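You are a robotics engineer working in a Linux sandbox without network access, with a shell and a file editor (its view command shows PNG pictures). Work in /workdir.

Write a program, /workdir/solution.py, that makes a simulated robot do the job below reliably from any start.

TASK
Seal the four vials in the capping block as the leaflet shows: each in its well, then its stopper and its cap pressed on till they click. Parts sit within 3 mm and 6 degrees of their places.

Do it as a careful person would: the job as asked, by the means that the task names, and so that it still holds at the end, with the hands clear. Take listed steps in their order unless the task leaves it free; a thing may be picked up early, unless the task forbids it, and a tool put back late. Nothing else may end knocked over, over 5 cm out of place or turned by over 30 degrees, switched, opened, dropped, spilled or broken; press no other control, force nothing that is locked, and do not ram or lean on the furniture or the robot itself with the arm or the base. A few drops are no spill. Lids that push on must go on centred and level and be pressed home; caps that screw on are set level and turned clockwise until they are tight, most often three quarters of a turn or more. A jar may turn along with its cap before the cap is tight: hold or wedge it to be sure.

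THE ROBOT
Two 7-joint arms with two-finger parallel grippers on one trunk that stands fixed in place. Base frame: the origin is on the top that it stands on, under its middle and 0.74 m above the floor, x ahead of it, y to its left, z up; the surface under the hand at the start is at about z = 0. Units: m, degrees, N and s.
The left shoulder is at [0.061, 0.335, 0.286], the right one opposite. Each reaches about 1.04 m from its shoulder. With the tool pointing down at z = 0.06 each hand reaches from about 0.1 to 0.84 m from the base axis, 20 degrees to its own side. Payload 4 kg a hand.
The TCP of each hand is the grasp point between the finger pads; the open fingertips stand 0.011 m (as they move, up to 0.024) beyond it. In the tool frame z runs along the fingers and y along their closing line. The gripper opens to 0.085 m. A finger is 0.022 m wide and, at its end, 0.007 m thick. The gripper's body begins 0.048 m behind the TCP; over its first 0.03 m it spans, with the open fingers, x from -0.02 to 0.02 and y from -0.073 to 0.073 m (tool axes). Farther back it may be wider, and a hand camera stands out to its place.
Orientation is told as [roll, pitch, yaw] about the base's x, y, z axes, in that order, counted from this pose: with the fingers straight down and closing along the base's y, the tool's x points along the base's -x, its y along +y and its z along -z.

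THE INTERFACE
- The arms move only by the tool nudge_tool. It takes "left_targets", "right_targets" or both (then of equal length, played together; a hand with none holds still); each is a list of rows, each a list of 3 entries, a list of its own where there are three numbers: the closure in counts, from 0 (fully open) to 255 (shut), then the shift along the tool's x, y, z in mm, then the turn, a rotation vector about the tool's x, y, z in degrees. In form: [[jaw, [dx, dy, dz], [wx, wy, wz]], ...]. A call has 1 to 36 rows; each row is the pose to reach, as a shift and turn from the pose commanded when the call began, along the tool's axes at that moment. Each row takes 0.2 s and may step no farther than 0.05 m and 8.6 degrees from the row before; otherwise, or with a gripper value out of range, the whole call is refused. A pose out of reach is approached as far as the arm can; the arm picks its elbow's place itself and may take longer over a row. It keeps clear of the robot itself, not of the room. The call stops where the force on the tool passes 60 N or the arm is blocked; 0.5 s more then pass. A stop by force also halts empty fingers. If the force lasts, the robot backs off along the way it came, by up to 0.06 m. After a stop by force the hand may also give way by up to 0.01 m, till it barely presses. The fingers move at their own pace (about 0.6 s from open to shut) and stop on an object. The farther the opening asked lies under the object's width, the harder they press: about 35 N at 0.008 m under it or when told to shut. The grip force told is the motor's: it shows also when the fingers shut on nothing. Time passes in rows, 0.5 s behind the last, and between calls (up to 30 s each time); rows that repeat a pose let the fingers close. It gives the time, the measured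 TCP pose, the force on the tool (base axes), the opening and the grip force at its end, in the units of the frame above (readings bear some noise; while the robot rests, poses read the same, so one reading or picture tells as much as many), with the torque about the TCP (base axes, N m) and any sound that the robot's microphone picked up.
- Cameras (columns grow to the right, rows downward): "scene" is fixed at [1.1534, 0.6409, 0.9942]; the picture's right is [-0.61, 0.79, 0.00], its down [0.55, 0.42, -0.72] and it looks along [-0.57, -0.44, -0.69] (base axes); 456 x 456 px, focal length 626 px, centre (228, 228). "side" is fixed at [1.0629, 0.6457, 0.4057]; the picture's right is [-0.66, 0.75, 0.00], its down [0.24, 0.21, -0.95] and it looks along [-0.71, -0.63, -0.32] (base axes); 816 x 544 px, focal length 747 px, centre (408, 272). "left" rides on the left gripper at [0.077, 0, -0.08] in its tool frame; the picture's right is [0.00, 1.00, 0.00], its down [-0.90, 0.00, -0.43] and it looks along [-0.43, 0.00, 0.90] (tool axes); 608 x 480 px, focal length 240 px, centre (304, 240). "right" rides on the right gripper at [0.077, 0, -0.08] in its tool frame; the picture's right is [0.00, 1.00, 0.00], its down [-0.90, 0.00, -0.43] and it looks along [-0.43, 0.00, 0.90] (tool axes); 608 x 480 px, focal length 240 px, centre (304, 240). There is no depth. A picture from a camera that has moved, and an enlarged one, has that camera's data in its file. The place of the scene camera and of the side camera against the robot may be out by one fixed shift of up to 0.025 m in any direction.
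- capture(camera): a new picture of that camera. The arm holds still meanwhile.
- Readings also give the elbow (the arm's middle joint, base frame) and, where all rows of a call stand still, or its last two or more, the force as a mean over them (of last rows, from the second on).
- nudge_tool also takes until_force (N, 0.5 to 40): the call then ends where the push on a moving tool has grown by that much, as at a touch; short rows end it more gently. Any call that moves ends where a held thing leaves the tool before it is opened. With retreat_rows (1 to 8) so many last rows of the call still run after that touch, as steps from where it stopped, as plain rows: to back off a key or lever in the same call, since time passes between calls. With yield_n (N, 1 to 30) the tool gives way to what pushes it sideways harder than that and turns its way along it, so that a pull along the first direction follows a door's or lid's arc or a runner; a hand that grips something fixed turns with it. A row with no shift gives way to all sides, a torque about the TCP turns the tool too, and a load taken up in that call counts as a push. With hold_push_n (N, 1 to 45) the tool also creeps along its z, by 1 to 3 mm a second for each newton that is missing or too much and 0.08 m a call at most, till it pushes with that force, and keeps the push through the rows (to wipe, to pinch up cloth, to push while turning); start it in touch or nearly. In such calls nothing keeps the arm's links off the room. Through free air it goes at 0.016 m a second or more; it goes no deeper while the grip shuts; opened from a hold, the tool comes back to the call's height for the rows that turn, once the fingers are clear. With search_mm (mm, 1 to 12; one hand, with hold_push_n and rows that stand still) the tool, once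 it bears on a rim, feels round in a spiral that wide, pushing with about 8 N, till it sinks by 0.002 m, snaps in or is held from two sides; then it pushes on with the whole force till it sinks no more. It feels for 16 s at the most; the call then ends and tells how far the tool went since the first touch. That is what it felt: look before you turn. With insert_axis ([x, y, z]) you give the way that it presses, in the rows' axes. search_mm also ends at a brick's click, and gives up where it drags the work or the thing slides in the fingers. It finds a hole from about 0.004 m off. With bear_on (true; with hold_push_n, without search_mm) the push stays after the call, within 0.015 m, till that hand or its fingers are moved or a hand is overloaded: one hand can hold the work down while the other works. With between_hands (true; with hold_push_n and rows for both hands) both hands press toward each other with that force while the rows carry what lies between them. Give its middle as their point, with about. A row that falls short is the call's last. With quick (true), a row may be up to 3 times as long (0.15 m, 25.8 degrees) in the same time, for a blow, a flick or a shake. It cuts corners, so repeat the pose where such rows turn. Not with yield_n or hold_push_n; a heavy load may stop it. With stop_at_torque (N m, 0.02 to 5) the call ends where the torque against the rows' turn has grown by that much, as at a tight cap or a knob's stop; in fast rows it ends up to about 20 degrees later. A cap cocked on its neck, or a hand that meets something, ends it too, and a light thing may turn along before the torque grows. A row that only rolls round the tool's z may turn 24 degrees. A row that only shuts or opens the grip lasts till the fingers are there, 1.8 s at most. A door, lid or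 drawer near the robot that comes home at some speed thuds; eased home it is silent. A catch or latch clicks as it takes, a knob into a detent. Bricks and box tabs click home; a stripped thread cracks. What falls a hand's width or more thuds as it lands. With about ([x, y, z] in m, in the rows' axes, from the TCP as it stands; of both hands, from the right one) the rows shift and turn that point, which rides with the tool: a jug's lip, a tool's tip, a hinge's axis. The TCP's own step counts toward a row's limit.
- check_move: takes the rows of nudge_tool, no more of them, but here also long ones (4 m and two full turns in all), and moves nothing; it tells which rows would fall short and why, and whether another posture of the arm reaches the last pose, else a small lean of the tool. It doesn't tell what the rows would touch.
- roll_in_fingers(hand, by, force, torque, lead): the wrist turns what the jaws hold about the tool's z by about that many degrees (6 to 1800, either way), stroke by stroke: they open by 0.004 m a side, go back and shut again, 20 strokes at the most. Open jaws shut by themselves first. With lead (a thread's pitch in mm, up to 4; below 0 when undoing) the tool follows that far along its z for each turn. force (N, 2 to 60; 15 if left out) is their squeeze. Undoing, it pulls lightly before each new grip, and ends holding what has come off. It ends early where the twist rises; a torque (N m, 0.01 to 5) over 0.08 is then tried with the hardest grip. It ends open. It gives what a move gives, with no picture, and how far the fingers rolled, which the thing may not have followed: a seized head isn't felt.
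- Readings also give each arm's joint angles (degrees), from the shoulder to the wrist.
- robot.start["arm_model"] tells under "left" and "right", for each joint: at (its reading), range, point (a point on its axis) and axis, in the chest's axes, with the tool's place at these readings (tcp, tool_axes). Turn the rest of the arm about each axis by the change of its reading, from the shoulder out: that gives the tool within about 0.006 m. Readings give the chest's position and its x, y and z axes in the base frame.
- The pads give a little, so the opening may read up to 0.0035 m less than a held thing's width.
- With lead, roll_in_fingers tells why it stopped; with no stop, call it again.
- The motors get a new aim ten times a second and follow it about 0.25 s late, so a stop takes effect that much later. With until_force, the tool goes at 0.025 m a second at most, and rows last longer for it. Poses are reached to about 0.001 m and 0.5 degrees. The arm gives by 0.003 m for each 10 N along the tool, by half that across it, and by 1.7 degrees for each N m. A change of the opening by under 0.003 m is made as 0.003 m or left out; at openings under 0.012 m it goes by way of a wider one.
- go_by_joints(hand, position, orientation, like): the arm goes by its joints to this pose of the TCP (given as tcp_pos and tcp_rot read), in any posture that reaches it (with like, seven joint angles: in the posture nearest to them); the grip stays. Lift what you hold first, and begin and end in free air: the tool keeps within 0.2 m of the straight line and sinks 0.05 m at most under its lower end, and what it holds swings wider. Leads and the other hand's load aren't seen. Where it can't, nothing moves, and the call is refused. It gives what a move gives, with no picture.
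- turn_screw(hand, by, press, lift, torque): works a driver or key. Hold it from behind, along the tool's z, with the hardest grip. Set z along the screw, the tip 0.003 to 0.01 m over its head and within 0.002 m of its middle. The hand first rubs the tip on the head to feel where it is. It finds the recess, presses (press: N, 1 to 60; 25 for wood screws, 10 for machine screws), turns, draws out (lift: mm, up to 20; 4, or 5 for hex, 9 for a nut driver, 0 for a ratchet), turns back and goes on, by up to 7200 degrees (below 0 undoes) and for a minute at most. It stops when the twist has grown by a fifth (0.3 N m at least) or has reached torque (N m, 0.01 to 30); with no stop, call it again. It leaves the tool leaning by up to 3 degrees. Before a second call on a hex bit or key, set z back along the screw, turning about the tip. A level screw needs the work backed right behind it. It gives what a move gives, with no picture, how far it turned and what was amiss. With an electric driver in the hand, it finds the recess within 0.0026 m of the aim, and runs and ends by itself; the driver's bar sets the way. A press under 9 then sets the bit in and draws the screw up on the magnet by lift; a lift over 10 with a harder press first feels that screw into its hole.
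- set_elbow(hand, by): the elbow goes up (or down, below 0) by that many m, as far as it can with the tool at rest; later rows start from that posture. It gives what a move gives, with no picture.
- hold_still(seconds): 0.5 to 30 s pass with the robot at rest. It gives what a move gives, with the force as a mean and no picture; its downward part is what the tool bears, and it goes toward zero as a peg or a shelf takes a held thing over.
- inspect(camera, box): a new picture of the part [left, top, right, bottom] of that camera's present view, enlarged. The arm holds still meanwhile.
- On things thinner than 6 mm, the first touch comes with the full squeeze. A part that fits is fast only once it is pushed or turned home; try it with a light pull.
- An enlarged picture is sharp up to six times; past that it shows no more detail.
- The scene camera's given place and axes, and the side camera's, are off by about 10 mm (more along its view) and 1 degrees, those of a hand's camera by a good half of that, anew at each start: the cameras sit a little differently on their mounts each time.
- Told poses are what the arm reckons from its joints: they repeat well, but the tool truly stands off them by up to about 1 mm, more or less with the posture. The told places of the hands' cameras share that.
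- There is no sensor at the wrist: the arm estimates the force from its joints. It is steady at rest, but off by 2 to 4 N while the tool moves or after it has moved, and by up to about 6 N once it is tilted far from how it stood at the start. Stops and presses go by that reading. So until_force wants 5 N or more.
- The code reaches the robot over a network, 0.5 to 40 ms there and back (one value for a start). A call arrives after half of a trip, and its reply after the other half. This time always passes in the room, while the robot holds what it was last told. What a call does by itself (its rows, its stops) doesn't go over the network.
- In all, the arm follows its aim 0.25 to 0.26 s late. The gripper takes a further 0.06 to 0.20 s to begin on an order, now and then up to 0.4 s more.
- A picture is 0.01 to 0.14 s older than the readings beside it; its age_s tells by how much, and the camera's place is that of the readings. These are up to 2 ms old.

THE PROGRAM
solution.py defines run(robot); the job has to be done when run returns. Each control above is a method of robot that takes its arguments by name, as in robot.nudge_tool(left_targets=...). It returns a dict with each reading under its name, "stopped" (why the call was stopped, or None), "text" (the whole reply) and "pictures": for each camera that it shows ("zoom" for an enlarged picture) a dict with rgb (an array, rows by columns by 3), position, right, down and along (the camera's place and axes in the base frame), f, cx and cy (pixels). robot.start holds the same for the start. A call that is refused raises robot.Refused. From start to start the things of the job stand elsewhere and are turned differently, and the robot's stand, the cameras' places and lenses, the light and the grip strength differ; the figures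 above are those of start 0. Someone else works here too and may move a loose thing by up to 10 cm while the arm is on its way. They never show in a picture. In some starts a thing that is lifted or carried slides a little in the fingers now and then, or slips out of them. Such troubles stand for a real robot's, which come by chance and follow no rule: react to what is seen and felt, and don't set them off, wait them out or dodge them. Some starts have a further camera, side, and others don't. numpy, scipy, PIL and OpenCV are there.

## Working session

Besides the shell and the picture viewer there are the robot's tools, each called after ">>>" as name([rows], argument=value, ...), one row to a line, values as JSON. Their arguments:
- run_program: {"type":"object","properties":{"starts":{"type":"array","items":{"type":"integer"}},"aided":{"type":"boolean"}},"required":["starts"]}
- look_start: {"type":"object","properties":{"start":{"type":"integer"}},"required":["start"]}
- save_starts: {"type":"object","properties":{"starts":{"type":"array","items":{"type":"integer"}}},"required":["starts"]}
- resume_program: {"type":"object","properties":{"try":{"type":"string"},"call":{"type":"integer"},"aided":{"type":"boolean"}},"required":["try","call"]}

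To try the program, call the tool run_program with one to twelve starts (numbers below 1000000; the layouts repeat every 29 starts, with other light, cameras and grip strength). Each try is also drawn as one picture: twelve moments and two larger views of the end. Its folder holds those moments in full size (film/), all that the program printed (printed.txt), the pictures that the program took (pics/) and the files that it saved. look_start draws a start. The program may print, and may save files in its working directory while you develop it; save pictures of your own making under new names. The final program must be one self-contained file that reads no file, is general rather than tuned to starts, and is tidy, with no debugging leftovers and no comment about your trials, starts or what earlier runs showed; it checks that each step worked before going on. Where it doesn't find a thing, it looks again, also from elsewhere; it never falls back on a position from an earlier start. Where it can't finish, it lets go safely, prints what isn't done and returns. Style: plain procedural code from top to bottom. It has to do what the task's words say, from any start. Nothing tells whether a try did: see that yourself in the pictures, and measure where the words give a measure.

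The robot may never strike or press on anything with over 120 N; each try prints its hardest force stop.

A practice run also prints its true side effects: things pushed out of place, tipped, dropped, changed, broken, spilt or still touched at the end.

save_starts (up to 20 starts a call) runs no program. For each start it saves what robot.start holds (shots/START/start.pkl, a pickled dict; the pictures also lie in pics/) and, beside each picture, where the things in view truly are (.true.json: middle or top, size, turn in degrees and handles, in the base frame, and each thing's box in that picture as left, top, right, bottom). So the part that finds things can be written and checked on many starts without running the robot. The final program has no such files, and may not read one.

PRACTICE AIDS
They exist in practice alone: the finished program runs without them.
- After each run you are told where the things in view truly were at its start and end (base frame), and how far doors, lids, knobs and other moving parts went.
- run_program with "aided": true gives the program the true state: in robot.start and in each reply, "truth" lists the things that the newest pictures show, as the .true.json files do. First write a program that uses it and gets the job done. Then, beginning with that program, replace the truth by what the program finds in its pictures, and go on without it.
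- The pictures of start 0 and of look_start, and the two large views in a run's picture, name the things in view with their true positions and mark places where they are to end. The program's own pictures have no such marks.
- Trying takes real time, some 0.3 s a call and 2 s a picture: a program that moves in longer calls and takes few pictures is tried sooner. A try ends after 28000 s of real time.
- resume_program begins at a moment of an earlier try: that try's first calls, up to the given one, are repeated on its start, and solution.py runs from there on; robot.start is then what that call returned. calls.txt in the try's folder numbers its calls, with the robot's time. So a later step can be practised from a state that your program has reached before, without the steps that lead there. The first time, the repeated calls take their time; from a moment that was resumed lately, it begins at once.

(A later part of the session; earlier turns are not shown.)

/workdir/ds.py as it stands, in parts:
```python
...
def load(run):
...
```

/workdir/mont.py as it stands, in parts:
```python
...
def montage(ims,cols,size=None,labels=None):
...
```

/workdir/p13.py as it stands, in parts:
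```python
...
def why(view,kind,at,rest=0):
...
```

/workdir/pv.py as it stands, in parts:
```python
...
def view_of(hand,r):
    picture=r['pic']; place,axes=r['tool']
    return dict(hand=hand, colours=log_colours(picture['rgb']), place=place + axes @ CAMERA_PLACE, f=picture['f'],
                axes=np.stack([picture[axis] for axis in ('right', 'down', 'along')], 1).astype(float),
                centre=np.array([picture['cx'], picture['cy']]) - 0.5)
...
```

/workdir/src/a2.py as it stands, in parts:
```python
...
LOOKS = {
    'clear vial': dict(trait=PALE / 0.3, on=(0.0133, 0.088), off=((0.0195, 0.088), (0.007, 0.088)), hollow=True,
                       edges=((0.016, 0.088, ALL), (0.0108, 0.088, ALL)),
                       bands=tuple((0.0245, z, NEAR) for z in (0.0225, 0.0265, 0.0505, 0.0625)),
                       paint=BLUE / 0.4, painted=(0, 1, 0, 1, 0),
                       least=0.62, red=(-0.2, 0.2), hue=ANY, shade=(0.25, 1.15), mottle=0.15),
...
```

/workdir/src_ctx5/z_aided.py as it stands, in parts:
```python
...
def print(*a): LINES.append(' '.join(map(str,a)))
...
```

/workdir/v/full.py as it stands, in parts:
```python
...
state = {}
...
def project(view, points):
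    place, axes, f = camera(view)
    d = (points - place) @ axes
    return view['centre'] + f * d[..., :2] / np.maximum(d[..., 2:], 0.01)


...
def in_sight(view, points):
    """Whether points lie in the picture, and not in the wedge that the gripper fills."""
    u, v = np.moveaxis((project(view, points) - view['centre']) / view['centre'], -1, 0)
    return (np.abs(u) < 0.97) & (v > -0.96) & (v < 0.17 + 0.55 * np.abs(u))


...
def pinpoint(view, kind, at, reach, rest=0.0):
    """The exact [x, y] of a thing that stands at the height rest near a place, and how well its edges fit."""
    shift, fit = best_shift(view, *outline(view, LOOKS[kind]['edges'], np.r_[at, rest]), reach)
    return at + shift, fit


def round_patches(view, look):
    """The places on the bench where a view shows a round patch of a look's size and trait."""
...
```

>>> run_program(starts=[83,88,93,97,98,99,100,103,108,109,111,113], aided=true)

```text
start 83: the program ran to its end; ended at 526 s after 420 calls; force stops 0; side effects: none; picture: runs/030_start83/film.png
truly, at the start (base frame, m): vial capping block middle [0.214, -0.416, 0.013], turned -87.0 degrees; large clear vial middle [0.213, -0.175, 0.044], turned 86.0 degrees; small amber vial middle [0.363, -0.326, 0.035], turned 149.0 degrees; small amber vial middle [0.099, -0.103, 0.035], turned 160.0 degrees; large clear vial middle [0.353, -0.253, 0.044], turned 3.0 degrees; orange vial stopper middle [0.084, -0.422, 0.006], turned 45.0 degrees; blue vial cap middle [0.109, -0.694, 0.007], turned -129.0 degrees; black vial stopper middle [-0.033, -0.323, 0.006], turned 166.0 degrees; red vial cap middle [0.361, -0.667, 0.007], turned 58.0 degrees; black vial stopper middle [0.171, -0.721, 0.006], turned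 -102.0 degrees; red vial cap middle [0.287, -0.651, 0.007], turned 34.0 degrees; orange vial stopper middle [0.203, -0.628, 0.006], turned -11.0 degrees; blue vial cap middle [0.23, -0.765, 0.007], turned 4.0 degrees; cracked brown pump rotor middle [0.37, 0.015, 0.018], turned -90.0 degrees; white pump rotor middle [0.37, 0.105, 0.018], turned -90.0 degrees; white pump rotor middle [0.2, 0.03, 0.018], turned -90.0 degrees
truly, at the end (base frame, m): vial capping block middle [0.214, -0.416, 0.013], turned -87.0 degrees; large clear vial middle [0.21, -0.314, 0.05], turned 153.0 degrees; small amber vial middle [0.212, -0.382, 0.041], turned 111.0 degrees; small amber vial middle [0.216, -0.449, 0.041], turned 18.0 degrees; large clear vial middle [0.219, -0.518, 0.05], turned -42.0 degrees; orange vial stopper middle [0.21, -0.314, 0.092], turned 113.0 degrees; blue vial cap middle [0.21, -0.314, 0.094], turned -61.0 degrees; black vial stopper middle [0.212, -0.382, 0.074], turned 77.0 degrees; red vial cap middle [0.212, -0.382, 0.076], turned 133.0 degrees; black vial stopper middle [0.216, -0.449, 0.074], turned -68.0 degrees; red vial cap middle [0.216, -0.449, 0.076], turned 49.0 degrees; orange vial stopper middle [0.219, -0.518, 0.092], turned 4.0 degrees; blue vial cap middle [0.219, -0.518, 0.094], turned 27.0 degrees
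All four vials are sealed.

start 88: the program ran to its end; ended at 399 s after 371 calls; force stops 0; side effects: none; picture: runs/030_start88/film.png
truly, at the start (base frame, m): vial capping block middle [0.363, 0.098, 0.013], turned -178.0 degrees; large clear vial middle [0.627, 0.076, 0.044], turned 127.0 degrees; small amber vial middle [0.422, 0.199, 0.035], turned 82.0 degrees; small amber vial middle [0.746, 0.237, 0.035], turned 70.0 degrees; large clear vial middle [0.727, 0.021, 0.044], turned 11.0 degrees; orange vial stopper middle [0.337, 0.183, 0.006], turned 167.0 degrees; blue vial cap middle [0.402, -0.058, 0.007], turned -104.0 degrees; black vial stopper middle [0.495, -0.097, 0.006], turned -61.0 degrees; red vial cap middle [0.24, -0.042, 0.007], turned -108.0 degrees; black vial stopper middle [0.175, 0.126, 0.006], turned 19.0 degrees; red vial cap middle [0.138, -0.041, 0.007], turned 121.0 degrees; orange vial stopper middle [0.091, 0.118, 0.006], turned 128.0 degrees; blue vial cap middle [0.256, 0.203, 0.007], turned 160.0 degrees; vial sealing leaflet middle [0.427, -0.25, 0.133], turned 174.0 degrees; cracked brown pump rotor middle [0.815, -0.07, 0.018], turned -180.0 degrees; white pump rotor middle [0.83, 0.1, 0.018], turned -180.0 degrees
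truly, at the end (base frame, m): vial capping block middle [0.363, 0.098, 0.013], turned -178.0 degrees; large clear vial middle [0.464, 0.101, 0.05], turned 120.0 degrees; small amber vial middle [0.329, 0.097, 0.041], turned 59.0 degrees; small amber vial middle [0.397, 0.1, 0.041], turned 40.0 degrees; large clear vial middle [0.261, 0.095, 0.05], turned 19.0 degrees; orange vial stopper middle [0.464, 0.101, 0.092], turned 168.0 degrees; blue vial cap middle [0.261, 0.095, 0.094], turned -105.0 degrees; black vial stopper middle [0.397, 0.1, 0.074], turned -55.0 degrees; red vial cap middle [0.397, 0.1, 0.078], turned -116.0 degrees; black vial stopper middle [0.329, 0.097, 0.074], turned 3.0 degrees; red vial cap middle [0.329, 0.097, 0.076], turned 158.0 degrees; orange vial stopper middle [0.261, 0.095, 0.092], turned 104.0 degrees; blue vial cap middle [0.464, 0.101, 0.094], turned 138.0 degrees
All four vials are sealed.

start 93: the program ran to its end; ended at 377 s after 344 calls; force stops 0; side effects: none; picture: runs/030_start93/film.png
truly, at the start (base frame, m): vial capping block middle [0.429, 0.216, 0.013], turned 144.0 degrees; large clear vial middle [0.583, 0.019, 0.044], turned 70.0 degrees; small amber vial middle [0.346, -0.095, 0.035], turned 30.0 degrees; small amber vial middle [0.661, 0.041, 0.035], turned -49.0 degrees; large clear vial middle [0.748, 0.186, 0.044], turned 46.0 degrees; orange vial stopper middle [0.628, 0.123, 0.006], turned 101.0 degrees; blue vial cap middle [0.273, -0.03, 0.007], turned 53.0 degrees; black vial stopper middle [0.644, 0.225, 0.006], turned -159.0 degrees; red vial cap middle [0.068, 0.067, 0.007], turned -100.0 degrees; black vial stopper middle [0.111, 0.156, 0.006], turned -32.0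 degrees; red vial cap middle [0.378, 0.015, 0.007], turned 114.0 degrees; orange vial stopper middle [0.47, 0.054, 0.006], turned -152.0 degrees; blue vial cap middle [0.218, 0.207, 0.007], turned -96.0 degrees; vial sealing leaflet middle [0.424, -0.244, 0.133], turned 178.0 degrees
truly, at the end (base frame, m): vial capping block middle [0.429, 0.216, 0.013], turned 144.0 degrees; large clear vial middle [0.513, 0.157, 0.05], turned 77.0 degrees; small amber vial middle [0.402, 0.236, 0.041], turned 67.0 degrees; small amber vial middle [0.457, 0.197, 0.041], turned -49.0 degrees; large clear vial middle [0.347, 0.275, 0.05], turned 46.0 degrees; orange vial stopper middle [0.513, 0.157, 0.092], turned 101.0 degrees; blue vial cap middle [0.513, 0.157, 0.094], turned 47.0 degrees; black vial stopper middle [0.457, 0.197, 0.074], turned -167.0 degrees; red vial cap middle [0.402, 0.236, 0.076], turned -152.0 degrees; black vial stopper middle [0.402, 0.236, 0.074], turned -67.0 degrees; red vial cap middle [0.457, 0.197, 0.076], turned 114.0 degrees; orange vial stopper middle [0.347, 0.275, 0.092], turned -126.0 degrees; blue vial cap middle [0.347, 0.275, 0.094], turned -101.0 degrees
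All four vials are sealed.

start 97: the program ran to its end; ended at 398 s after 369 calls; force stops 0; side effects: none; picture: runs/030_start97/film.png
truly, at the start (base frame, m): vial capping block middle [0.197, -0.004, 0.013], turned -89.0 degrees; large clear vial middle [0.234, 0.231, 0.044], turned 121.0 degrees; small amber vial middle [0.343, 0.256, 0.035], turned 131.0 degrees; small amber vial middle [0.143, 0.222, 0.035], turned -95.0 degrees; large clear vial middle [0.395, 0.071, 0.044], turned -126.0 degrees; orange vial stopper middle [0.294, 0.153, 0.006], turned 11.0 degrees; blue vial cap middle [0.286, -0.052, 0.007], turned -54.0 degrees; black vial stopper middle [0.086, -0.063, 0.006], turned 136.0 degrees; red vial cap middle [0.339, -0.12, 0.007], turned 75.0 degrees; black vial stopper middle [0.27, -0.402, 0.006], turned -112.0 degrees; red vial cap middle [0.176, -0.287, 0.007], turned 86.0 degrees; orange vial stopper middle [0.325, -0.257, 0.006], turned -98.0 degrees; blue vial cap middle [0.105, -0.237, 0.007], turned -3.0 degrees; vial sealing leaflet middle [0.561, -0.017, 0.133], turned -94.0 degrees
truly, at the end (base frame, m): vial capping block middle [0.197, -0.004, 0.013], turned -89.0 degrees; large clear vial middle [0.194, 0.098, 0.05], turned 121.0 degrees; small amber vial middle [0.196, 0.03, 0.041], turned 138.0 degrees; small amber vial middle [0.198, -0.038, 0.041], turned -132.0 degrees; large clear vial middle [0.199, -0.106, 0.05], turned -164.0 degrees; orange vial stopper middle [0.194, 0.098, 0.092], turned 19.0 degrees; blue vial cap middle [0.199, -0.106, 0.094], turned -69.0 degrees; black vial stopper middle [0.196, 0.03, 0.074], turned 159.0 degrees; red vial cap middle [0.198, -0.038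, 0.076], turned 68.0 degrees; black vial stopper middle [0.198, -0.038, 0.074], turned -101.0 degrees; red vial cap middle [0.196, 0.03, 0.076], turned 78.0 degrees; orange vial stopper middle [0.199, -0.106, 0.092], turned -107.0 degrees; blue vial cap middle [0.194, 0.098, 0.094], turned -26.0 degrees; syrup pump leaflet middle [0.549, 0.595, 0.133], turned -90.0 degrees; brass pump nut middle [0.37, 0.635, 0.007], turned 180.0 degrees; brass pump nut middle [0.37, 0.575, 0.007], turned 180.0 degrees
All four vials are sealed.

start 98: the program ran to its end; ended at 409 s after 366 calls; force stops 0; side effects: none; picture: runs/030_start98/film.png
truly, at the start (base frame, m): vial capping block middle [0.19, -0.128, 0.013], turned -89.0 degrees; large clear vial middle [0.303, -0.221, 0.044], turned 0.0 degrees; small amber vial middle [0.203, 0.234, 0.035], turned 150.0 degrees; small amber vial middle [0.296, 0.214, 0.035], turned -36.0 degrees; large clear vial middle [0.328, 0.038, 0.044], turned -43.0 degrees; orange vial stopper middle [0.344, -0.056, 0.006], turned -131.0 degrees; blue vial cap middle [0.39, -0.323, 0.007], turned -142.0 degrees; black vial stopper middle [0.121, 0.064, 0.006], turned -82.0 degrees; red vial cap middle [0.267, -0.049, 0.007], turned -5.0 degrees; black vial stopper middle [0.236, -0.393, 0.006], turned 62.0 degrees; red vial cap middle [0.308, -0.283, 0.007], turned -96.0 degrees; orange vial stopper middle [0.181, -0.413, 0.006], turned 26.0 degrees; blue vial cap middle [0.343, -0.118, 0.007], turned 152.0 degrees; vial sealing leaflet middle [0.537, -0.06, 0.133], turned -94.0 degrees
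truly, at the end (base frame, m): vial capping block middle [0.191, -0.129, 0.013], turned -89.0 degrees; large clear vial middle [0.192, -0.231, 0.05], turned -8.0 degrees; small amber vial middle [0.191, -0.095, 0.041], turned 135.0 degrees; small amber vial middle [0.191, -0.163, 0.041], turned -87.0 degrees; large clear vial middle [0.19, -0.026, 0.05], turned -28.0 degrees; orange vial stopper middle [0.19, -0.026, 0.092], turned -109.0 degrees; blue vial cap middle [0.192, -0.231, 0.094], turned -135.0 degrees; black vial stopper middle [0.191, -0.095, 0.074], turned -113.0 degrees; red vial cap middle [0.191, -0.095, 0.078], turned 8.0 degrees; black vial stopper middle [0.191, -0.163, 0.074], turned 70.0 degrees; red vial cap middle [0.191, -0.163, 0.076], turned -104.0 degrees; orange vial stopper middle [0.192, -0.231, 0.092], turned 48.0 degrees; blue vial cap middle [0.19, -0.026, 0.094], turned 136.0 degrees; blue pump cover middle [0.38, 0.645, 0.011], turned -90.0 degrees; syrup pump leaflet middle [0.549, 0.495, 0.133], turned -90.0 degrees; red scrap tray middle [0.215, 0.695, 0.014], turned -90.0 degrees
All four vials are sealed.

start 99: the program ran to its end; ended at 399 s after 363 calls; force stops 0; side effects: none; picture: runs/030_start99/film.png
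truly, at the start (base frame, m): vial capping block middle [0.184, 0.11, 0.013], turned -138.0 degrees; large clear vial middle [0.214, -0.024, 0.044], turned 92.0 degrees; small amber vial middle [0.448, 0.186, 0.035], turned -30.0 degrees; small amber vial middle [0.345, 0.371, 0.035], turned 75.0 degrees; large clear vial middle [0.193, 0.387, 0.044], turned -146.0 degrees; orange vial stopper middle [0.358, 0.047, 0.006], turned -73.0 degrees; blue vial cap middle [0.083, -0.125, 0.007], turned 43.0 degrees; black vial stopper middle [0.514, 0.307, 0.006], turned -97.0 degrees; red vial cap middle [-0.096, 0.107, 0.007], turned 139.0 degrees; black vial stopper middle [0.061, 0.173, 0.006], turned 110.0 degrees; red vial cap middle [0.131, -0.054, 0.007], turned -34.0 degrees; orange vial stopper middle [0.28, 0.083, 0.006], turned -146.0 degrees; blue vial cap middle [0.155, 0.248, 0.007], turned -111.0 degrees; vial sealing leaflet middle [0.441, -0.133, 0.133], turned -132.0 degrees; white pump rotor middle [0.516, 0.445, 0.018], turned -135.0 degrees; cracked brown pump rotor middle [0.626, 0.315, 0.018], turned -135.0 degrees
truly, at the end (base frame, m): vial capping block middle [0.184, 0.11, 0.013], turned -138.0 degrees; large clear vial middle [0.259, 0.18, 0.05], turned 100.0 degrees; small amber vial middle [0.209, 0.134, 0.041], turned -7.0 degrees; small amber vial middle [0.159, 0.088, 0.041], turned 83.0 degrees; large clear vial middle [0.108, 0.042, 0.05], turned -78.0 degrees; orange vial stopper middle [0.259, 0.18, 0.092], turned -57.0 degrees; blue vial cap middle [0.108, 0.042, 0.094], turned 148.0 degrees; black vial stopper middle [0.159, 0.088, 0.074], turned -66.0 degrees; red vial cap middle [0.159, 0.088, 0.076], turned -161.0 degrees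; black vial stopper middle [0.209, 0.134, 0.074], turned 92.0 degrees; red vial cap middle [0.209, 0.134, 0.076], turned 4.0 degrees; orange vial stopper middle [0.108, 0.042, 0.092], turned -133.0 degrees; blue vial cap middle [0.259, 0.18, 0.096], turned -125.0 degrees
All four vials are sealed.

start 100: the program ran to its end; ended at 446 s after 393 calls; force stops 0; side effects: none; picture: runs/030_start100/film.png
truly, at the start (base frame, m): vial capping block middle [0.211, -0.048, 0.013], turned -90.0 degrees; large clear vial middle [0.066, 0.14, 0.044], turned -12.0 degrees; small amber vial middle [0.346, 0.226, 0.035], turned 30.0 degrees; small amber vial middle [0.217, 0.294, 0.035], turned -4.0 degrees; large clear vial middle [0.301, 0.309, 0.044], turned -163.0 degrees; orange vial stopper middle [0.291, -0.054, 0.006], turned 54.0 degrees; blue vial cap middle [0.128, 0.021, 0.007], turned -96.0 degrees; black vial stopper middle [0.203, 0.201, 0.006], turned -40.0 degrees; red vial cap middle [0.256, 0.14, 0.007], turned -66.0 degrees; black vial stopper middle [0.39, -0.189, 0.006], turned 46.0 degrees; red vial cap middle [0.376, -0.063, 0.007], turned -39.0 degrees; orange vial stopper middle [0.342, -0.296, 0.006], turned -24.0 degrees; blue vial cap middle [0.242, -0.37, 0.007], turned 106.0 degrees; vial sealing leaflet middle [0.548, -0.042, 0.133], turned -95.0 degrees
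truly, at the end (base frame, m): vial capping block middle [0.211, -0.048, 0.013], turned -90.0 degrees; large clear vial middle [0.211, -0.151, 0.05], turned -71.0 degrees; small amber vial middle [0.211, -0.015, 0.041], turned 29.0 degrees; small amber vial middle [0.211, -0.083, 0.041], turned 6.0 degrees; large clear vial middle [0.211, 0.053, 0.05], turned -168.0 degrees; orange vial stopper middle [0.211, 0.053, 0.092], turned 69.0 degrees; blue vial cap middle [0.211, 0.053, 0.094], turned -81.0 degrees; red vial cap middle [0.211, -0.015, 0.076], turned -66.0 degrees; black vial stopper middle [0.211, -0.083, 0.074], turned 95.0 degrees; red vial cap middle [0.211, -0.083, 0.076], turned -54.0 degrees; orange vial stopper middle [0.211, -0.151, 0.092], turned -32.0 degrees; blue vial cap middle [0.211, -0.151, 0.094], turned 106.0 degrees; syrup pump leaflet middle [0.549, 0.595, 0.133], turned -90.0 degrees; brass pump nut middle [0.37, 0.635, 0.007], turned 180.0 degrees; white pump rotor middle [0.37, 0.505, 0.018], turned -90.0 degrees
All four vials are sealed.

start 103: the program ran to its end; ended at 362 s after 347 calls; force stops 0; side effects: none; picture: runs/030_start103/film.png
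truly, at the start (base frame, m): vial capping block middle [0.363, 0.174, 0.013], turned -152.0 degrees; large clear vial middle [0.567, 0.065, 0.044], turned 115.0 degrees; small amber vial middle [0.598, -0.054, 0.035], turned 105.0 degrees; small amber vial middle [0.578, 0.187, 0.035], turned 65.0 degrees; large clear vial middle [0.663, 0.023, 0.044], turned -87.0 degrees; orange vial stopper middle [0.228, 0.036, 0.006], turned 67.0 degrees; blue vial cap middle [0.067, 0.155, 0.007], turned 139.0 degrees; black vial stopper middle [0.391, 0.023, 0.006], turned 144.0 degrees; red vial cap middle [0.084, 0.083, 0.007], turned 86.0 degrees; black vial stopper middle [0.45, -0.028, 0.006], turned -45.0 degrees; red vial cap middle [0.12, 0.006, 0.007], turned -87.0 degrees; orange vial stopper middle [0.298, 0.018, 0.006], turned 2.0 degrees; blue vial cap middle [0.197, -0.07, 0.007], turned -165.0 degrees; vial sealing leaflet middle [0.431, -0.239, 0.133], turned -171.0 degrees
truly, at the end (base frame, m): vial capping block middle [0.363, 0.174, 0.013], turned -152.0 degrees; large clear vial middle [0.454, 0.221, 0.05], turned 123.0 degrees; small amber vial middle [0.394, 0.19, 0.041], turned 112.0 degrees; small amber vial middle [0.334, 0.159, 0.041], turned 49.0 degrees; large clear vial middle [0.273, 0.127, 0.05], turned -102.0 degrees; orange vial stopper middle [0.273, 0.127, 0.092], turned 82.0 degrees; blue vial cap middle [0.273, 0.127, 0.094], turned 118.0 degrees; black vial stopper middle [0.334, 0.159, 0.074], turned 153.0 degrees; red vial cap middle [0.334, 0.159, 0.076], turned 74.0 degrees; black vial stopper middle [0.394, 0.19, 0.074], turned -23.0 degrees; red vial cap middle [0.394, 0.19, 0.076], turned -95.0 degrees; orange vial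 stopper middle [0.454, 0.221, 0.092], turned 40.0 degrees; blue vial cap middle [0.454, 0.221, 0.094], turned -113.0 degrees
All four vials are sealed.

start 108: the program ran to its end; ended at 380 s after 347 calls; force stops 0; side effects: none; picture: runs/030_start108/film.png
truly, at the start (base frame, m): vial capping block middle [0.221, -0.033, 0.013], turned -86.0 degrees; large clear vial middle [0.158, 0.204, 0.044], turned -76.0 degrees; small amber vial middle [0.229, 0.326, 0.035], turned -148.0 degrees; small amber vial middle [0.323, 0.022, 0.035], turned -170.0 degrees; large clear vial middle [0.393, 0.311, 0.044], turned 16.0 degrees; orange vial stopper middle [0.412, 0.034, 0.006], turned 117.0 degrees; blue vial cap middle [0.318, -0.324, 0.007], turned -85.0 degrees; black vial stopper middle [0.336, -0.091, 0.006], turned 105.0 degrees; red vial cap middle [0.34, -0.199, 0.007], turned 95.0 degrees; black vial stopper middle [0.326, -0.043, 0.006], turned -176.0 degrees; red vial cap middle [-0.016, -0.154, 0.007], turned -171.0 degrees; orange vial stopper middle [0.199, -0.222, 0.006], turned -135.0 degrees; blue vial cap middle [0.173, -0.285, 0.007], turned 143.0 degrees; vial sealing leaflet middle [0.554, 0.008, 0.133], turned -87.0 degrees
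truly, at the end (base frame, m): vial capping block middle [0.221, -0.033, 0.013], turned -86.0 degrees; large clear vial middle [0.215, 0.068, 0.05], turned -91.0 degrees; small amber vial middle [0.22, 0.001, 0.041], turned -163.0 degrees; small amber vial middle [0.223, -0.067, 0.041], turned -163.0 degrees; large clear vial middle [0.228, -0.135, 0.05], turned -52.0 degrees; orange vial stopper middle [0.215, 0.068, 0.092], turned 139.0 degrees; blue vial cap middle [0.229, -0.136, 0.096], turned -85.0 degrees; black vial stopper middle [0.223, -0.067, 0.074], turned 115.0 degrees; red vial cap middle [0.223, -0.067, 0.076], turned 88.0 degrees; black vial stopper middle [0.22, 0.001, 0.074], turned -161.0 degrees; red vial cap middle [0.22, 0.001, 0.076], turned 167.0 degrees; orange vial stopper middle [0.228, -0.135, 0.092], turned -128.0 degrees; blue vial cap middle [0.215, 0.068, 0.094], turned -180.0 degrees; syrup pump leaflet middle [0.549, 0.595, 0.133], turned -90.0 degrees; brass pump nut middle [0.37, 0.635, 0.007], turned 180.0 degrees; white pump rotor middle [0.37, 0.505, 0.018], turned -90.0 degrees
All four vials are sealed.

start 109: the program ran to its end; ended at 325 s after 261 calls; force stops 0; side effects: none; picture: runs/030_start109/film.png
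truly, at the start (base frame, m): vial capping block middle [0.2, -0.025, 0.013], turned -90.0 degrees; large clear vial middle [0.348, 0.201, 0.044], turned -126.0 degrees; small amber vial middle [0.246, 0.22, 0.035], turned -127.0 degrees; small amber vial middle [0.289, 0.12, 0.035], turned 59.0 degrees; large clear vial middle [0.067, 0.216, 0.044], turned 8.0 degrees; orange vial stopper middle [0.258, -0.258, 0.006], turned -138.0 degrees; blue vial cap middle [0.363, -0.224, 0.007], turned 51.0 degrees; black vial stopper middle [0.12, -0.008, 0.006], turned 47.0 degrees; red vial cap middle [0.318, -0.056, 0.007], turned 121.0 degrees; black vial stopper middle [0.273, -0.13, 0.006], turned -1.0 degrees; red vial cap middle [0.005, -0.1, 0.007], turned -116.0 degrees; orange vial stopper middle [0.086, 0.112, 0.006], turned -175.0 degrees; blue vial cap middle [0.194, -0.373, 0.007], turned -166.0 degrees; vial sealing leaflet middle [0.545, -0.074, 0.133], turned -98.0 degrees
truly, at the end (base frame, m): vial capping block middle [0.2, -0.025, 0.013], turned -90.0 degrees; large clear vial middle [0.348, 0.201, 0.044], turned -126.0 degrees; small amber vial middle [0.246, 0.22, 0.035], turned -127.0 degrees; small amber vial middle [0.289, 0.12, 0.035], turned 59.0 degrees; large clear vial middle [0.067, 0.216, 0.044], turned 8.0 degrees; orange vial stopper middle [0.258, -0.258, 0.006], turned -138.0 degrees; blue vial cap middle [0.363, -0.224, 0.007], turned 51.0 degrees; black vial stopper middle [0.12, -0.008, 0.006], turned 47.0 degrees; red vial cap middle [0.318, -0.056, 0.007], turned 121.0 degrees; black vial stopper middle [0.273, -0.13, 0.006], turned -1.0 degrees; red vial cap middle [0.005, -0.1, 0.007], turned -116.0 degrees; orange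 vial stopper middle [0.086, 0.112, 0.006], turned -175.0 degrees; blue vial cap middle [0.194, -0.373, 0.007], turned -166.0 degrees; syrup pump leaflet middle [0.549, 0.595, 0.133], turned -90.0 degrees; brass pump nut middle [0.37, 0.635, 0.007], turned 180.0 degrees; brass pump nut middle [0.37, 0.575, 0.007], turned 180.0 degrees
Stopped: not found: black stopper
Not done in well 1: vial, stopper, cap
Not done in well 2: vial, stopper, cap
Not done in well 3: vial, stopper, cap
Not done in well 4: vial, stopper, cap

start 111: the program ran to its end; ended at 367 s after 347 calls; force stops 0; side effects: none; picture: runs/030_start111/film.png
truly, at the start (base frame, m): vial capping block middle [0.38, 0.108, 0.013], turned -178.0 degrees; large clear vial middle [0.475, -0.061, 0.044], turned -143.0 degrees; small amber vial middle [0.298, -0.03, 0.035], turned 89.0 degrees; small amber vial middle [0.702, -0.058, 0.035], turned -132.0 degrees; large clear vial middle [0.607, 0.238, 0.044], turned 85.0 degrees; orange vial stopper middle [0.558, 0.158, 0.006], turned 8.0 degrees; blue vial cap middle [0.087, 0.09, 0.007], turned -138.0 degrees; black vial stopper middle [0.508, 0.033, 0.006], turned 96.0 degrees; red vial cap middle [0.181, 0.205, 0.007], turned 137.0 degrees; black vial stopper middle [0.319, 0.202, 0.006], turned -125.0 degrees; red vial cap middle [0.231, -0.068, 0.007], turned 101.0 degrees; orange vial stopper middle [0.399, -0.038, 0.006], turned -103.0 degrees; blue vial cap middle [0.433, 0.026, 0.007], turned 74.0 degrees; vial sealing leaflet middle [0.411, -0.226, 0.133], turned 175.0 degrees; cracked brown pump rotor middle [0.815, -0.07, 0.018], turned -180.0 degrees
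truly, at the end (base frame, m): vial capping block middle [0.38, 0.108, 0.013], turned -178.0 degrees; large clear vial middle [0.481, 0.113, 0.05], turned -128.0 degrees; small amber vial middle [0.414, 0.11, 0.041], turned 111.0 degrees; small amber vial middle [0.346, 0.108, 0.041], turned -117.0 degrees; large clear vial middle [0.278, 0.105, 0.05], turned 49.0 degrees; orange vial stopper middle [0.481, 0.113, 0.092], turned 11.0 degrees; blue vial cap middle [0.278, 0.105, 0.094], turned -162.0 degrees; black vial stopper middle [0.346, 0.108, 0.074], turned 102.0 degrees; red vial cap middle [0.414, 0.11, 0.076], turned 107.0 degrees; black vial stopper middle [0.414, 0.11, 0.074], turned -140.0 degrees; red vial cap middle [0.346, 0.108, 0.078], turned 101.0 degrees; orange vial stopper middle [0.278, 0.105, 0.092], turned -79.0 degrees; blue vial cap middle [0.481, 0.113, 0.094], turned 73.0 degrees
All four vials are sealed.

start 113: the program ran to its end; ended at 417 s after 361 calls; force stops 0; side effects: none; picture: runs/030_start113/film.png
truly, at the start (base frame, m): vial capping block middle [0.2, -0.025, 0.013], turned -90.0 degrees; large clear vial middle [0.32, 0.163, 0.044], turned -138.0 degrees; small amber vial middle [0.198, 0.243, 0.035], turned -164.0 degrees; small amber vial middle [0.14, 0.17, 0.035], turned 141.0 degrees; large clear vial middle [0.347, 0.283, 0.044], turned -65.0 degrees; orange vial stopper middle [0.105, 0.076, 0.006], turned -84.0 degrees; blue vial cap middle [0.336, -0.131, 0.007], turned -40.0 degrees; black vial stopper middle [0.273, 0.311, 0.006], turned 120.0 degrees; red vial cap middle [0.384, 0.012, 0.007], turned 37.0 degrees; black vial stopper middle [0.126, -0.18, 0.006], turned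 -68.0 degrees; red vial cap middle [0.054, -0.091, 0.007], turned 159.0 degrees; orange vial stopper middle [0.31, -0.039, 0.006], turned 145.0 degrees; blue vial cap middle [0.288, 0.035, 0.007], turned -155.0 degrees; vial sealing leaflet middle [0.536, -0.052, 0.133], turned -92.0 degrees; cracked brown pump rotor middle [0.37, 0.415, 0.018], turned -90.0 degrees
truly, at the end (base frame, m): vial capping block middle [0.2, -0.025, 0.013], turned -90.0 degrees; large clear vial middle [0.201, 0.077, 0.05], turned -131.0 degrees; small amber vial middle [0.2, 0.01, 0.041], turned -171.0 degrees; small amber vial middle [0.2, -0.059, 0.041], turned 118.0 degrees; large clear vial middle [0.2, -0.127, 0.05], turned -133.0 degrees; orange vial stopper middle [0.2, -0.127, 0.092], turned -122.0 degrees; blue vial cap middle [0.2, -0.127, 0.096], turned -55.0 degrees; black vial stopper middle [0.2, 0.01, 0.074], turned 112.0 degrees; red vial cap middle [0.2, 0.01, 0.076], turned 60.0 degrees; black vial stopper middle [0.2, -0.059, 0.074], turned -77.0 degrees; red vial cap middle [0.2, -0.059, 0.076], turned -179.0 degrees; orange vial stopper middle [0.201, 0.077, 0.092], turned 167.0 degrees; blue vial cap middle [0.201, 0.077, 0.094], turned -140.0 degrees; syrup pump leaflet middle [0.549, 0.595, 0.133], turned -90.0 degrees; brass pump nut middle [0.37, 0.635, 0.007], turned 180.0 degrees; brass pump nut middle [0.37, 0.575, 0.007], turned 180.0 degrees
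All four vials are sealed.
```

```bash
cd /workdir; N=5 python3 an.py 030 | grep -v INHAND | cut -c1-190; grep -E "STOCK" runs/030_start109/log.txt | cut -c1-200
```

```text
runs/030_start100 plans 13 checks 0 stock 1 cpu 30
  5 s L7  | UNTWISTED right 9.50 [ -7.1   2.3  -7.   88.8   0.1  88.9 120.3]
  149 s32 L123 #3 amber vial [0.216 0.293] 1 right 0 -82.50 -97.50 1.33 [ 0.211  | 149.5 r n5  -> [  0.217   0.294   0.104 -82.5     0.   ]  in row 5 (right hand): the held thing left the to
  183 s41 L147 #3 amber vial [0.216 0.293] 1 right 0 -82.50 -97.50 1.33 [ 0.211  | NOTE examined amber vial [0.197 0.292] [0.199 0.292] [0. 0. 1.] 0.61 True 3
runs/030_start103 plans 12 checks 0 stock 1 cpu 27
  291 s61 L306 #10 blue cap [0.067 0.154] 0 right 0 -135.00 -157.50 0.92 [0.273 0 | PICK blue cap [0.067 0.154] [0.067 0.157]
runs/030_start108 plans 12 checks 0 stock 1 cpu 23
  334 s67 L343 #11 blue cap [ 0.173 -0.285] 3 left -12 157.50 -165.00 1.21 [0.215 | NOTE by outline 0.50 True
runs/030_start109 plans 0 checks 0 stock 11 cpu 52
  4 s L7  | UNTWISTED right 18.30 [  15.2    1.7   15.8   89.6   -0.2   88.7 -119.1]
runs/030_start111 plans 12 checks 0 stock 1 cpu 27
  4 s L7  | UNTWISTED left 18.30 [  -0.5    2.1   -0.2   89.1    0.    88.7 -119.8]
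runs/030_start113 plans 12 checks 0 stock 1 cpu 23
  4 s L7  | UNTWISTED right 9.60 [ -6.4   2.3  -6.6  88.9   0.3  88.8 120. ]
runs/030_start83 plans 19 checks 0 stock 4 cpu 76
  118 s26 L75 #1 orange stopper [ 0.084 -0.421] None right -33 105.00 127.50 5. | PICK orange stopper [ 0.084 -0.421] [ 0.085 -0.424]
  297 s49 L205 #10 black stopper [-0.031 -0.324] None right -33 -22.50 -67.50 8.6 | PICK black stopper [-0.031 -0.324] [-0.035 -0.322]
  ... 3 more
runs/030_start88 plans 13 checks 0 stock 1 cpu 27
  312 s65 L326 #10 blue cap [ 0.401 -0.059] 0 right 0 -172.50 -142.50 0.32 [0.26  | LOWER right 7.80
runs/030_start93 plans 12 checks 0 stock 1 cpu 28
  4 s L7  | UNTWISTED left 18.00 [  16.2    1.8   17.1   89.5   -0.4   88.8 -119.1]
runs/030_start97 plans 13 checks 0 stock 3 cpu 28
  5 s L7  | UNTWISTED right 8.00 [   5.2    2.     5.5   89.3   -0.1   88.7 -119.7]
  120 s26 L94 #2 amber vial [0.343 0.256] 2 right 0 0.00 0.00 1.08 [ 0.198 -0.0 | AGAIN [ 2.54 -3.67] 0.11
runs/030_start98 plans 13 checks 0 stock 3 cpu 28
  5 s L7  | UNTWISTED right 8.80 [  12.3    1.7   12.8   89.5   -0.2   88.7 -119.6]
  227 s44 L198 #6 black stopper [0.121 0.064] 1 right -12 -105.00 -127.50 1.02 [ | AGAIN [-2.03  3.08] 0.12
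runs/030_start99 plans 13 checks 0 stock 3 cpu 27
  173 s36 L142 #4 clear vial [0.193 0.388] 3 right -12 135.00 -157.50 1.90 [0.10 | AGAIN [-1.26  1.55] 0.58
  ... 2 more
  STOCK [  0.2   -0.03 -90.02] 11 [black stopper]
  STOCK [  0.2   -0.03 -89.99] 11 [black stopper]
  STOCK [ 0.2  -0.03 90.05] 11 [black stopper]
  STOCK [  0.2   -0.03 -89.95] 11 [black stopper]
  STOCK [  0.2   -0.03 -89.96] 11 [black stopper]
  STOCK [  0.2   -0.03 -89.97] 11 [black stopper]
  STOCK [  0.2   -0.03 -89.97] 11 [black stopper]
  STOCK [  0.2   -0.03 -89.98] 11 [black stopper]
  STOCK [  0.2   -0.03 -89.98] 11 [black stopper]
  STOCK [  0.2   -0.03 -89.98] 11 [black stopper]
  STOCK [  0.2   -0.03 -89.98] 11 [black stopper]
```

```bash
cd /workdir && for s in 88 98 99 108 111 113; do echo == $s; grep -E "PRESSED" runs/030_start$s/log.txt | awk '{printf "%s/%s ", $3,$4}'; echo; done; ls runs/030_start88; cat p13.py | head -30
```

```text
== 88
-0.29/1 -0.09/1 -1.39/1 -1.09/1 -1.39/1 0.01/1 -0.49/1 -0.59/1 
== 98
-1.19/1 -0.99/1 -0.96/1 -0.76/1 -0.99/1 -1.09/1 0.31/1 -0.86/1 
== 99
-0.79/1 -0.89/1 -0.79/1 -0.86/1 0.04/1 -0.69/1 -0.86/1 -0.69/1 
== 108
-1.09/1 -1.39/1 -1.29/1 -1.29/1 0.01/1 -1.19/1 -1.26/1 -1.36/1 
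== 111
-0.99/1 -1.09/1 -1.29/1 -0.89/1 -0.99/1 0.01/1 -0.99/1 -1.16/1 
== 113
-1.09/1 -0.99/1 -0.99/1 -1.26/1 -1.09/1 -0.99/1 0.31/1 -0.96/1 
calls.txt
film
film.png
log.txt
pics
printed.txt
rec.pkl
solution.py
from pv import *
def why(view,kind,at,rest=0):
    look, centre = LOOKS[kind], np.r_[at, rest]
    radius, z = look['on']
    on = sample(view, centre + z * UP + (radius if look.get('hollow') else radius - 0.002) * spokes(16))
    wide = max(circle[0] for circle in look['edges']) + 0.012
    around = np.median(sample(view, outline(view, ((wide, 0, NEAR), (wide, z, FAR)), centre, 24)[0]), 0)
    colour = np.median(on[np.argsort(on @ look['trait'])[5:]], 0)
    r, g, b = np.exp(colour)
    return dict(red=colour @ RED, hue=(g - b) / max(r - b, 1), shade=(colour - around) @ PALE,mottle=np.std(on@PALE),gblue=around@BLUE,gpale=around@PALE)
if __name__=='__main__':
  R=load('027_start58')
  for k,kind,at in ((43,'amber vial',(.704,.245)),(46,'amber vial',(.576,.26)),(64,'amber vial',(.576,.26)),(150,'blue cap',(.575,.241)),(153,'blue cap',(.405,.196))):
    r=R[k]; state['mount']=r['mount']; v=view_of(r['hand'],r); at=np.array(at)
    print(k,[p for p in round_patches(v,LOOKS[kind]) if np.hypot(*(p-at))<0.02],{a:round(float(b),2) for a,b in why(v,kind,at).items()},pinpoint(v,kind,at,0.005))
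```

```bash
cd /workdir && grep -n -E "PLAN|PRESSED|LOWER|TOP|snap" runs/030_start111/log.txt | tail -24 | cut -c1-230; python3 - <<'E'
import pickle
R=pickle.load(open('runs/030_start111/rec.pkl','rb'))
for t in R[-1]['truth']:
    if 'cap' in t['name'] or 'stopper' in t['name']: print(t)
E
```

```text
267:  TOP amber vial [-0.143  0.808] 0.56
274:  LOWER right 0.50
279: 278.6 r n12 {'until_force': 26} -> [  0.345   0.108   0.075 247.5     0.   ] err [ 0.4  0.5 29.1] F[-0.9, -0.9, 1.6] w0.0000 g30 elb0.032 stopped in row 8 (right hand): the force on the tool changed by as much as was asked; t
280:  PRESSED right -0.89 1
282:  PLAN red cap [0.18  0.204] 2 right 0 -97.50 -127.50 0.27 [0.413 0.11 ]
297:  TOP black stopper [0.479 0.911] 0.66
302:  LOWER right 1.10
307: 299.8 r n12 {'until_force': 26} -> [  0.414   0.11    0.078 232.5     0.   ] err [ 0.3 -0.3 29. ] F[-2.4, -2.3, 2.9] w0.0000 g30 elb0.022 stopped in row 10 (right hand): the force on the tool changed by as much as was asked; 
308:  PRESSED right -0.99 1
310:  PLAN red cap [ 0.229 -0.069] 1 right 0 -127.50 -127.50 0.37 [0.345 0.107]
325:  TOP black stopper [0.096 0.863] 0.69
332:  LOWER right 0.41
333: 314.5 r n1  -> [  0.345   0.108   0.095 232.5     0.   ] err [ 0.2 -0.4 -0.1] F[-1.0, -1.8, 1.5] w0.0424 g0 elb0.020  snap
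338:  PRESSED right 0.01 1
340:  PLAN blue cap [0.432 0.025] 3 right 0 -90.00 -90.00 0.40 [0.481 0.112]
355:  TOP orange stopper [-0.192  0.48 ] 0.67
362:  LOWER right 0.80
367: 340.2 r n12 {'until_force': 26} -> [  0.481   0.113   0.096 270.      0.   ] err [ 0.8  0.5 29. ] F[-1.9, -2.2, 3.0] w0.0000 g30 elb0.045 stopped in row 9 (right hand): the force on the tool changed by as much as was asked; t
368:  PRESSED right -0.99 1
370:  PLAN blue cap [0.085 0.089] 0 right -12 -82.50 -105.00 1.12 [0.277 0.105]
385:  TOP orange stopper [-0.193  0.337] 0.63
392:  LOWER right 0.00
397: 360.7 r n12 {'until_force': 26} -> [  0.276   0.099   0.098 255.    -12.   ] err [ 0.6  1.5 28.8] F[-2.1, 0.3, 3.1] w0.0000 g30 elb0.041 stopped in row 9 (right hand): the force on the tool changed by as much as was asked; th
398:  PRESSED right -1.16 1
{'name': 'vial capping block', 'centre': [0.38, 0.108, 0.013], 'size': [0.28, 0.076, 0.026], 'yaw': -178.0, 'tilt': 0, 'foot_top_z': [0.0, 0.026]}
{'name': 'orange vial stopper', 'centre': [0.481, 0.113, 0.092], 'size': [0.031, 0.031, 0.012], 'yaw': 11.0, 'tilt': 0, 'foot_top_z': [0.086, 0.098]}
{'name': 'blue vial cap', 'centre': [0.277, 0.104, 0.096], 'size': [0.036, 0.036, 0.014], 'yaw': -162.0, 'tilt': 1, 'foot_top_z': [0.089, 0.103]}
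{'name': 'black vial stopper', 'centre': [0.346, 0.108, 0.074], 'size': [0.027, 0.027, 0.012], 'yaw': 102.0, 'tilt': 0, 'foot_top_z': [0.068, 0.08]}
{'name': 'red vial cap', 'centre': [0.414, 0.11, 0.076], 'size': [0.032, 0.032, 0.014], 'yaw': 107.0, 'tilt': 0, 'foot_top_z': [0.07, 0.083]}
{'name': 'black vial stopper', 'centre': [0.414, 0.11, 0.074], 'size': [0.027, 0.027, 0.012], 'yaw': -140.0, 'tilt': 0, 'foot_top_z': [0.068, 0.08]}
{'name': 'red vial cap', 'centre': [0.346, 0.108, 0.078], 'size': [0.032, 0.032, 0.014], 'yaw': 101.0, 'tilt': 0, 'foot_top_z': [0.071, 0.084]}
{'name': 'orange vial stopper', 'centre': [0.278, 0.104, 0.092], 'size': [0.031, 0.031, 0.012], 'yaw': -79.0, 'tilt': 0, 'foot_top_z': [0.086, 0.098]}
{'name': 'blue vial cap', 'centre': [0.481, 0.113, 0.094], 'size': [0.036, 0.036, 0.014], 'yaw': 73.0, 'tilt': 0, 'foot_top_z': [0.088, 0.101]}
```

```bash
cd /workdir && cat > p21.py <<'E'
from p13 import *
R=load(sys.argv[1]); kind=sys.argv[2]; at=np.array([float(sys.argv[3]),float(sys.argv[4])])
state['mount']=R[-1]['mount']
for k,r in enumerate(R[:int(sys.argv[5])]):
    v=view_of(r['hand'],r)
    if in_sight(v,np.r_[at,0.012]) and np.hypot(*(v['place'][:2]-at))<0.5:
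        print(k,project(v,np.r_[at,0.012]).round(),len([p for p in round_patches(v,LOOKS[kind]) if np.hypot(*(p-at))<0.02]),{a:round(float(b),2) for a,b in why(v,kind,at).items()},round(pinpoint(v,kind,at,0.005)[1],2))
E
python3 p21.py 030_start109 'black stopper' 0.12 -0.008 30; python3 p21.py 030_start109 'black stopper' 0.273 -0.13 14
```

```text
2 [498. 149.] 1 {'red': 0.05, 'hue': -0.67, 'shade': -0.69, 'mottle': 0.07, 'gblue': 0.03, 'gpale': 4.51} 0.75
3 [393. 295.] 1 {'red': 0.02, 'hue': -0.87, 'shade': -0.7, 'mottle': 0.07, 'gblue': 0.05, 'gpale': 4.56} 0.71
5 [123. 196.] 1 {'red': 0.06, 'hue': -0.82, 'shade': -0.74, 'mottle': 0.05, 'gblue': 0.03, 'gpale': 4.63} 0.74
6 [472. 192.] 1 {'red': 0.03, 'hue': -0.52, 'shade': -0.64, 'mottle': 0.03, 'gblue': 0.03, 'gpale': 4.68} 0.75
7 [362. 302.] 1 {'red': -0.03, 'hue': -2.89, 'shade': -0.57, 'mottle': 0.03, 'gblue': 0.1, 'gpale': 4.53} 0.7
8 [225. 296.] 1 {'red': 0.03, 'hue': -0.29, 'shade': -0.69, 'mottle': 0.03, 'gblue': -0.01, 'gpale': 4.69} 0.71
9 [126. 166.] 1 {'red': 0.01, 'hue': -1.0, 'shade': -0.57, 'mottle': 0.06, 'gblue': 0.09, 'gpale': 4.48} 0.73
12 [261. 216.] 1 {'red': 0.05, 'hue': -0.12, 'shade': -0.68, 'mottle': 0.04, 'gblue': 0.03, 'gpale': 4.57} 0.7
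13 [318. 230.] 1 {'red': 0.03, 'hue': -1.42, 'shade': -0.61, 'mottle': 0.05, 'gblue': 0.03, 'gpale': 4.53} 0.69
14 [363. 190.] 1 {'red': 0.05, 'hue': -0.5, 'shade': -0.63, 'mottle': 0.06, 'gblue': 0.02, 'gpale': 4.51} 0.72
15 [353. 123.] 1 {'red': 0.05, 'hue': -0.77, 'shade': -0.63, 'mottle': 0.04, 'gblue': 0.02, 'gpale': 4.5} 0.69
16 [284. 101.] 1 {'red': 0.04, 'hue': -0.91, 'shade': -0.65, 'mottle': 0.04, 'gblue': 0.02, 'gpale': 4.51} 0.68
17 [238. 157.] 1 {'red': 0.05, 'hue': -0.31, 'shade': -0.69, 'mottle': 0.05, 'gblue': 0.0, 'gpale': 4.58} 0.7
18 [345. 213.] 1 {'red': 0.02, 'hue': -1.53, 'shade': -0.63, 'mottle': 0.03, 'gblue': 0.06, 'gpale': 4.53} 0.69
19 [296. 231.] 1 {'red': 0.04, 'hue': -0.24, 'shade': -0.6, 'mottle': 0.03, 'gblue': 0.02, 'gpale': 4.54} 0.68
20 [253. 201.] 1 {'red': 0.04, 'hue': -0.26, 'shade': -0.57, 'mottle': 0.03, 'gblue': 0.03, 'gpale': 4.5} 0.64
21 [257. 143.] 1 {'red': 0.03, 'hue': -0.27, 'shade': -0.62, 'mottle': 0.05, 'gblue': 0.02, 'gpale': 4.47} 0.69
22 [311. 118.] 1 {'red': 0.04, 'hue': -0.12, 'shade': -0.59, 'mottle': 0.03, 'gblue': 0.01, 'gpale': 4.5} 0.66
23 [358. 157.] 1 {'red': 0.04, 'hue': -0.21, 'shade': -0.64, 'mottle': 0.04, 'gblue': 0.02, 'gpale': 4.6} 0.67
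0 [79. 92.] 0 {'red': 0.03, 'hue': -1.32, 'shade': -0.72, 'mottle': 0.03, 'gblue': 0.02, 'gpale': 4.75} 0.69
3 [479. 237.] 0 {'red': 0.04, 'hue': 0.2, 'shade': -0.71, 'mottle': 0.04, 'gblue': 0.03, 'gpale': 4.64} 0.61
5 [175. 285.] 1 {'red': 0.03, 'hue': -1.71, 'shade': -0.73, 'mottle': 0.03, 'gblue': 0.01, 'gpale': 4.71} 0.65
6 [364. 191.] 0 {'red': 0.03, 'hue': 0.13, 'shade': -0.63, 'mottle': 0.02, 'gblue': 0.01, 'gpale': 4.74} 0.56
7 [322. 233.] 0 {'red': -0.02, 'hue': -2.84, 'shade': -0.56, 'mottle': 0.01, 'gblue': 0.09, 'gpale': 4.64} 0.54
8 [265. 225.] 0 {'red': 0.03, 'hue': -0.31, 'shade': -0.55, 'mottle': 0.01, 'gblue': 0.02, 'gpale': 4.7} 0.53
9 [240. 167.] 0 {'red': 0.01, 'hue': -1.74, 'shade': -0.54, 'mottle': 0.01, 'gblue': 0.07, 'gpale': 4.6} 0.53
10 [279. 113.] 0 {'red': -0.02, 'hue': -2.99, 'shade': -0.55, 'mottle': 0.01, 'gblue': 0.14, 'gpale': 4.56} 0.54
11 [348. 128.] 0 {'red': 0.04, 'hue': -0.27, 'shade': -0.64, 'mottle': 0.02, 'gblue': 0.02, 'gpale': 4.71} 0.54
12 [344. 269.] 1 {'red': 0.02, 'hue': -0.24, 'shade': -0.72, 'mottle': 0.02, 'gblue': 0.02, 'gpale': 4.68} 0.63
13 [423. 187.] 1 {'red': 0.04, 'hue': -0.16, 'shade': -0.68, 'mottle': 0.02, 'gblue': 0.01, 'gpale': 4.67} 0.6
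```

```bash
cd /workdir && cat > p22.py <<'E'
from p13 import *
R=load('030_start109'); kind='black stopper'; at=np.array([0.273,-0.13])
state['mount']=R[-1]['mount']; ims=[]
look=dict(LOOKS[kind])
for k,r in enumerate(R):
    v=view_of(r['hand'],r)
    if in_sight(v,np.r_[at,0.012]) and np.hypot(*(v['place'][:2]-at))<0.45:
        best=0
        for least in (0.5,0.6,0.7,0.75,0.8,0.83,0.86,0.9):
            look['least']=least
            if [p for p in round_patches(v,look) if np.hypot(*(p-at))<0.02]: best=least
        print(k,best,end='; ')
        u=project(v,np.r_[at,0.012]).round().astype(int)
        im=cv2.getRectSubPix(r['pic']['rgb'][...,::-1].copy(),(60,60),(float(u[0]),float(u[1])))
        ims.append(cv2.resize(im,(150,150),interpolation=cv2.INTER_CUBIC))
cv2.imwrite('v/c.png',montage(ims[:24],8,size=(150,150)))
E
python3 p22.py
```

```text
0 0.83; 3 0.83; 5 0.86; 6 0.83; 7 0.75; 8 0.75; 9 0.7; 10 0.7; 11 0.75; 12 0.86; 13 0.86; 14 0.83; 15 0.86; 16 0.83; 17 0.86; 18 0.75; 19 0.75; 20 0.75; 21 0.83; 22 0.75; 23 0.75; 26 0.7; 29 0.83; 30 0; 31 0.7; 33 0; 34 0.75; 42 0.86; 
```

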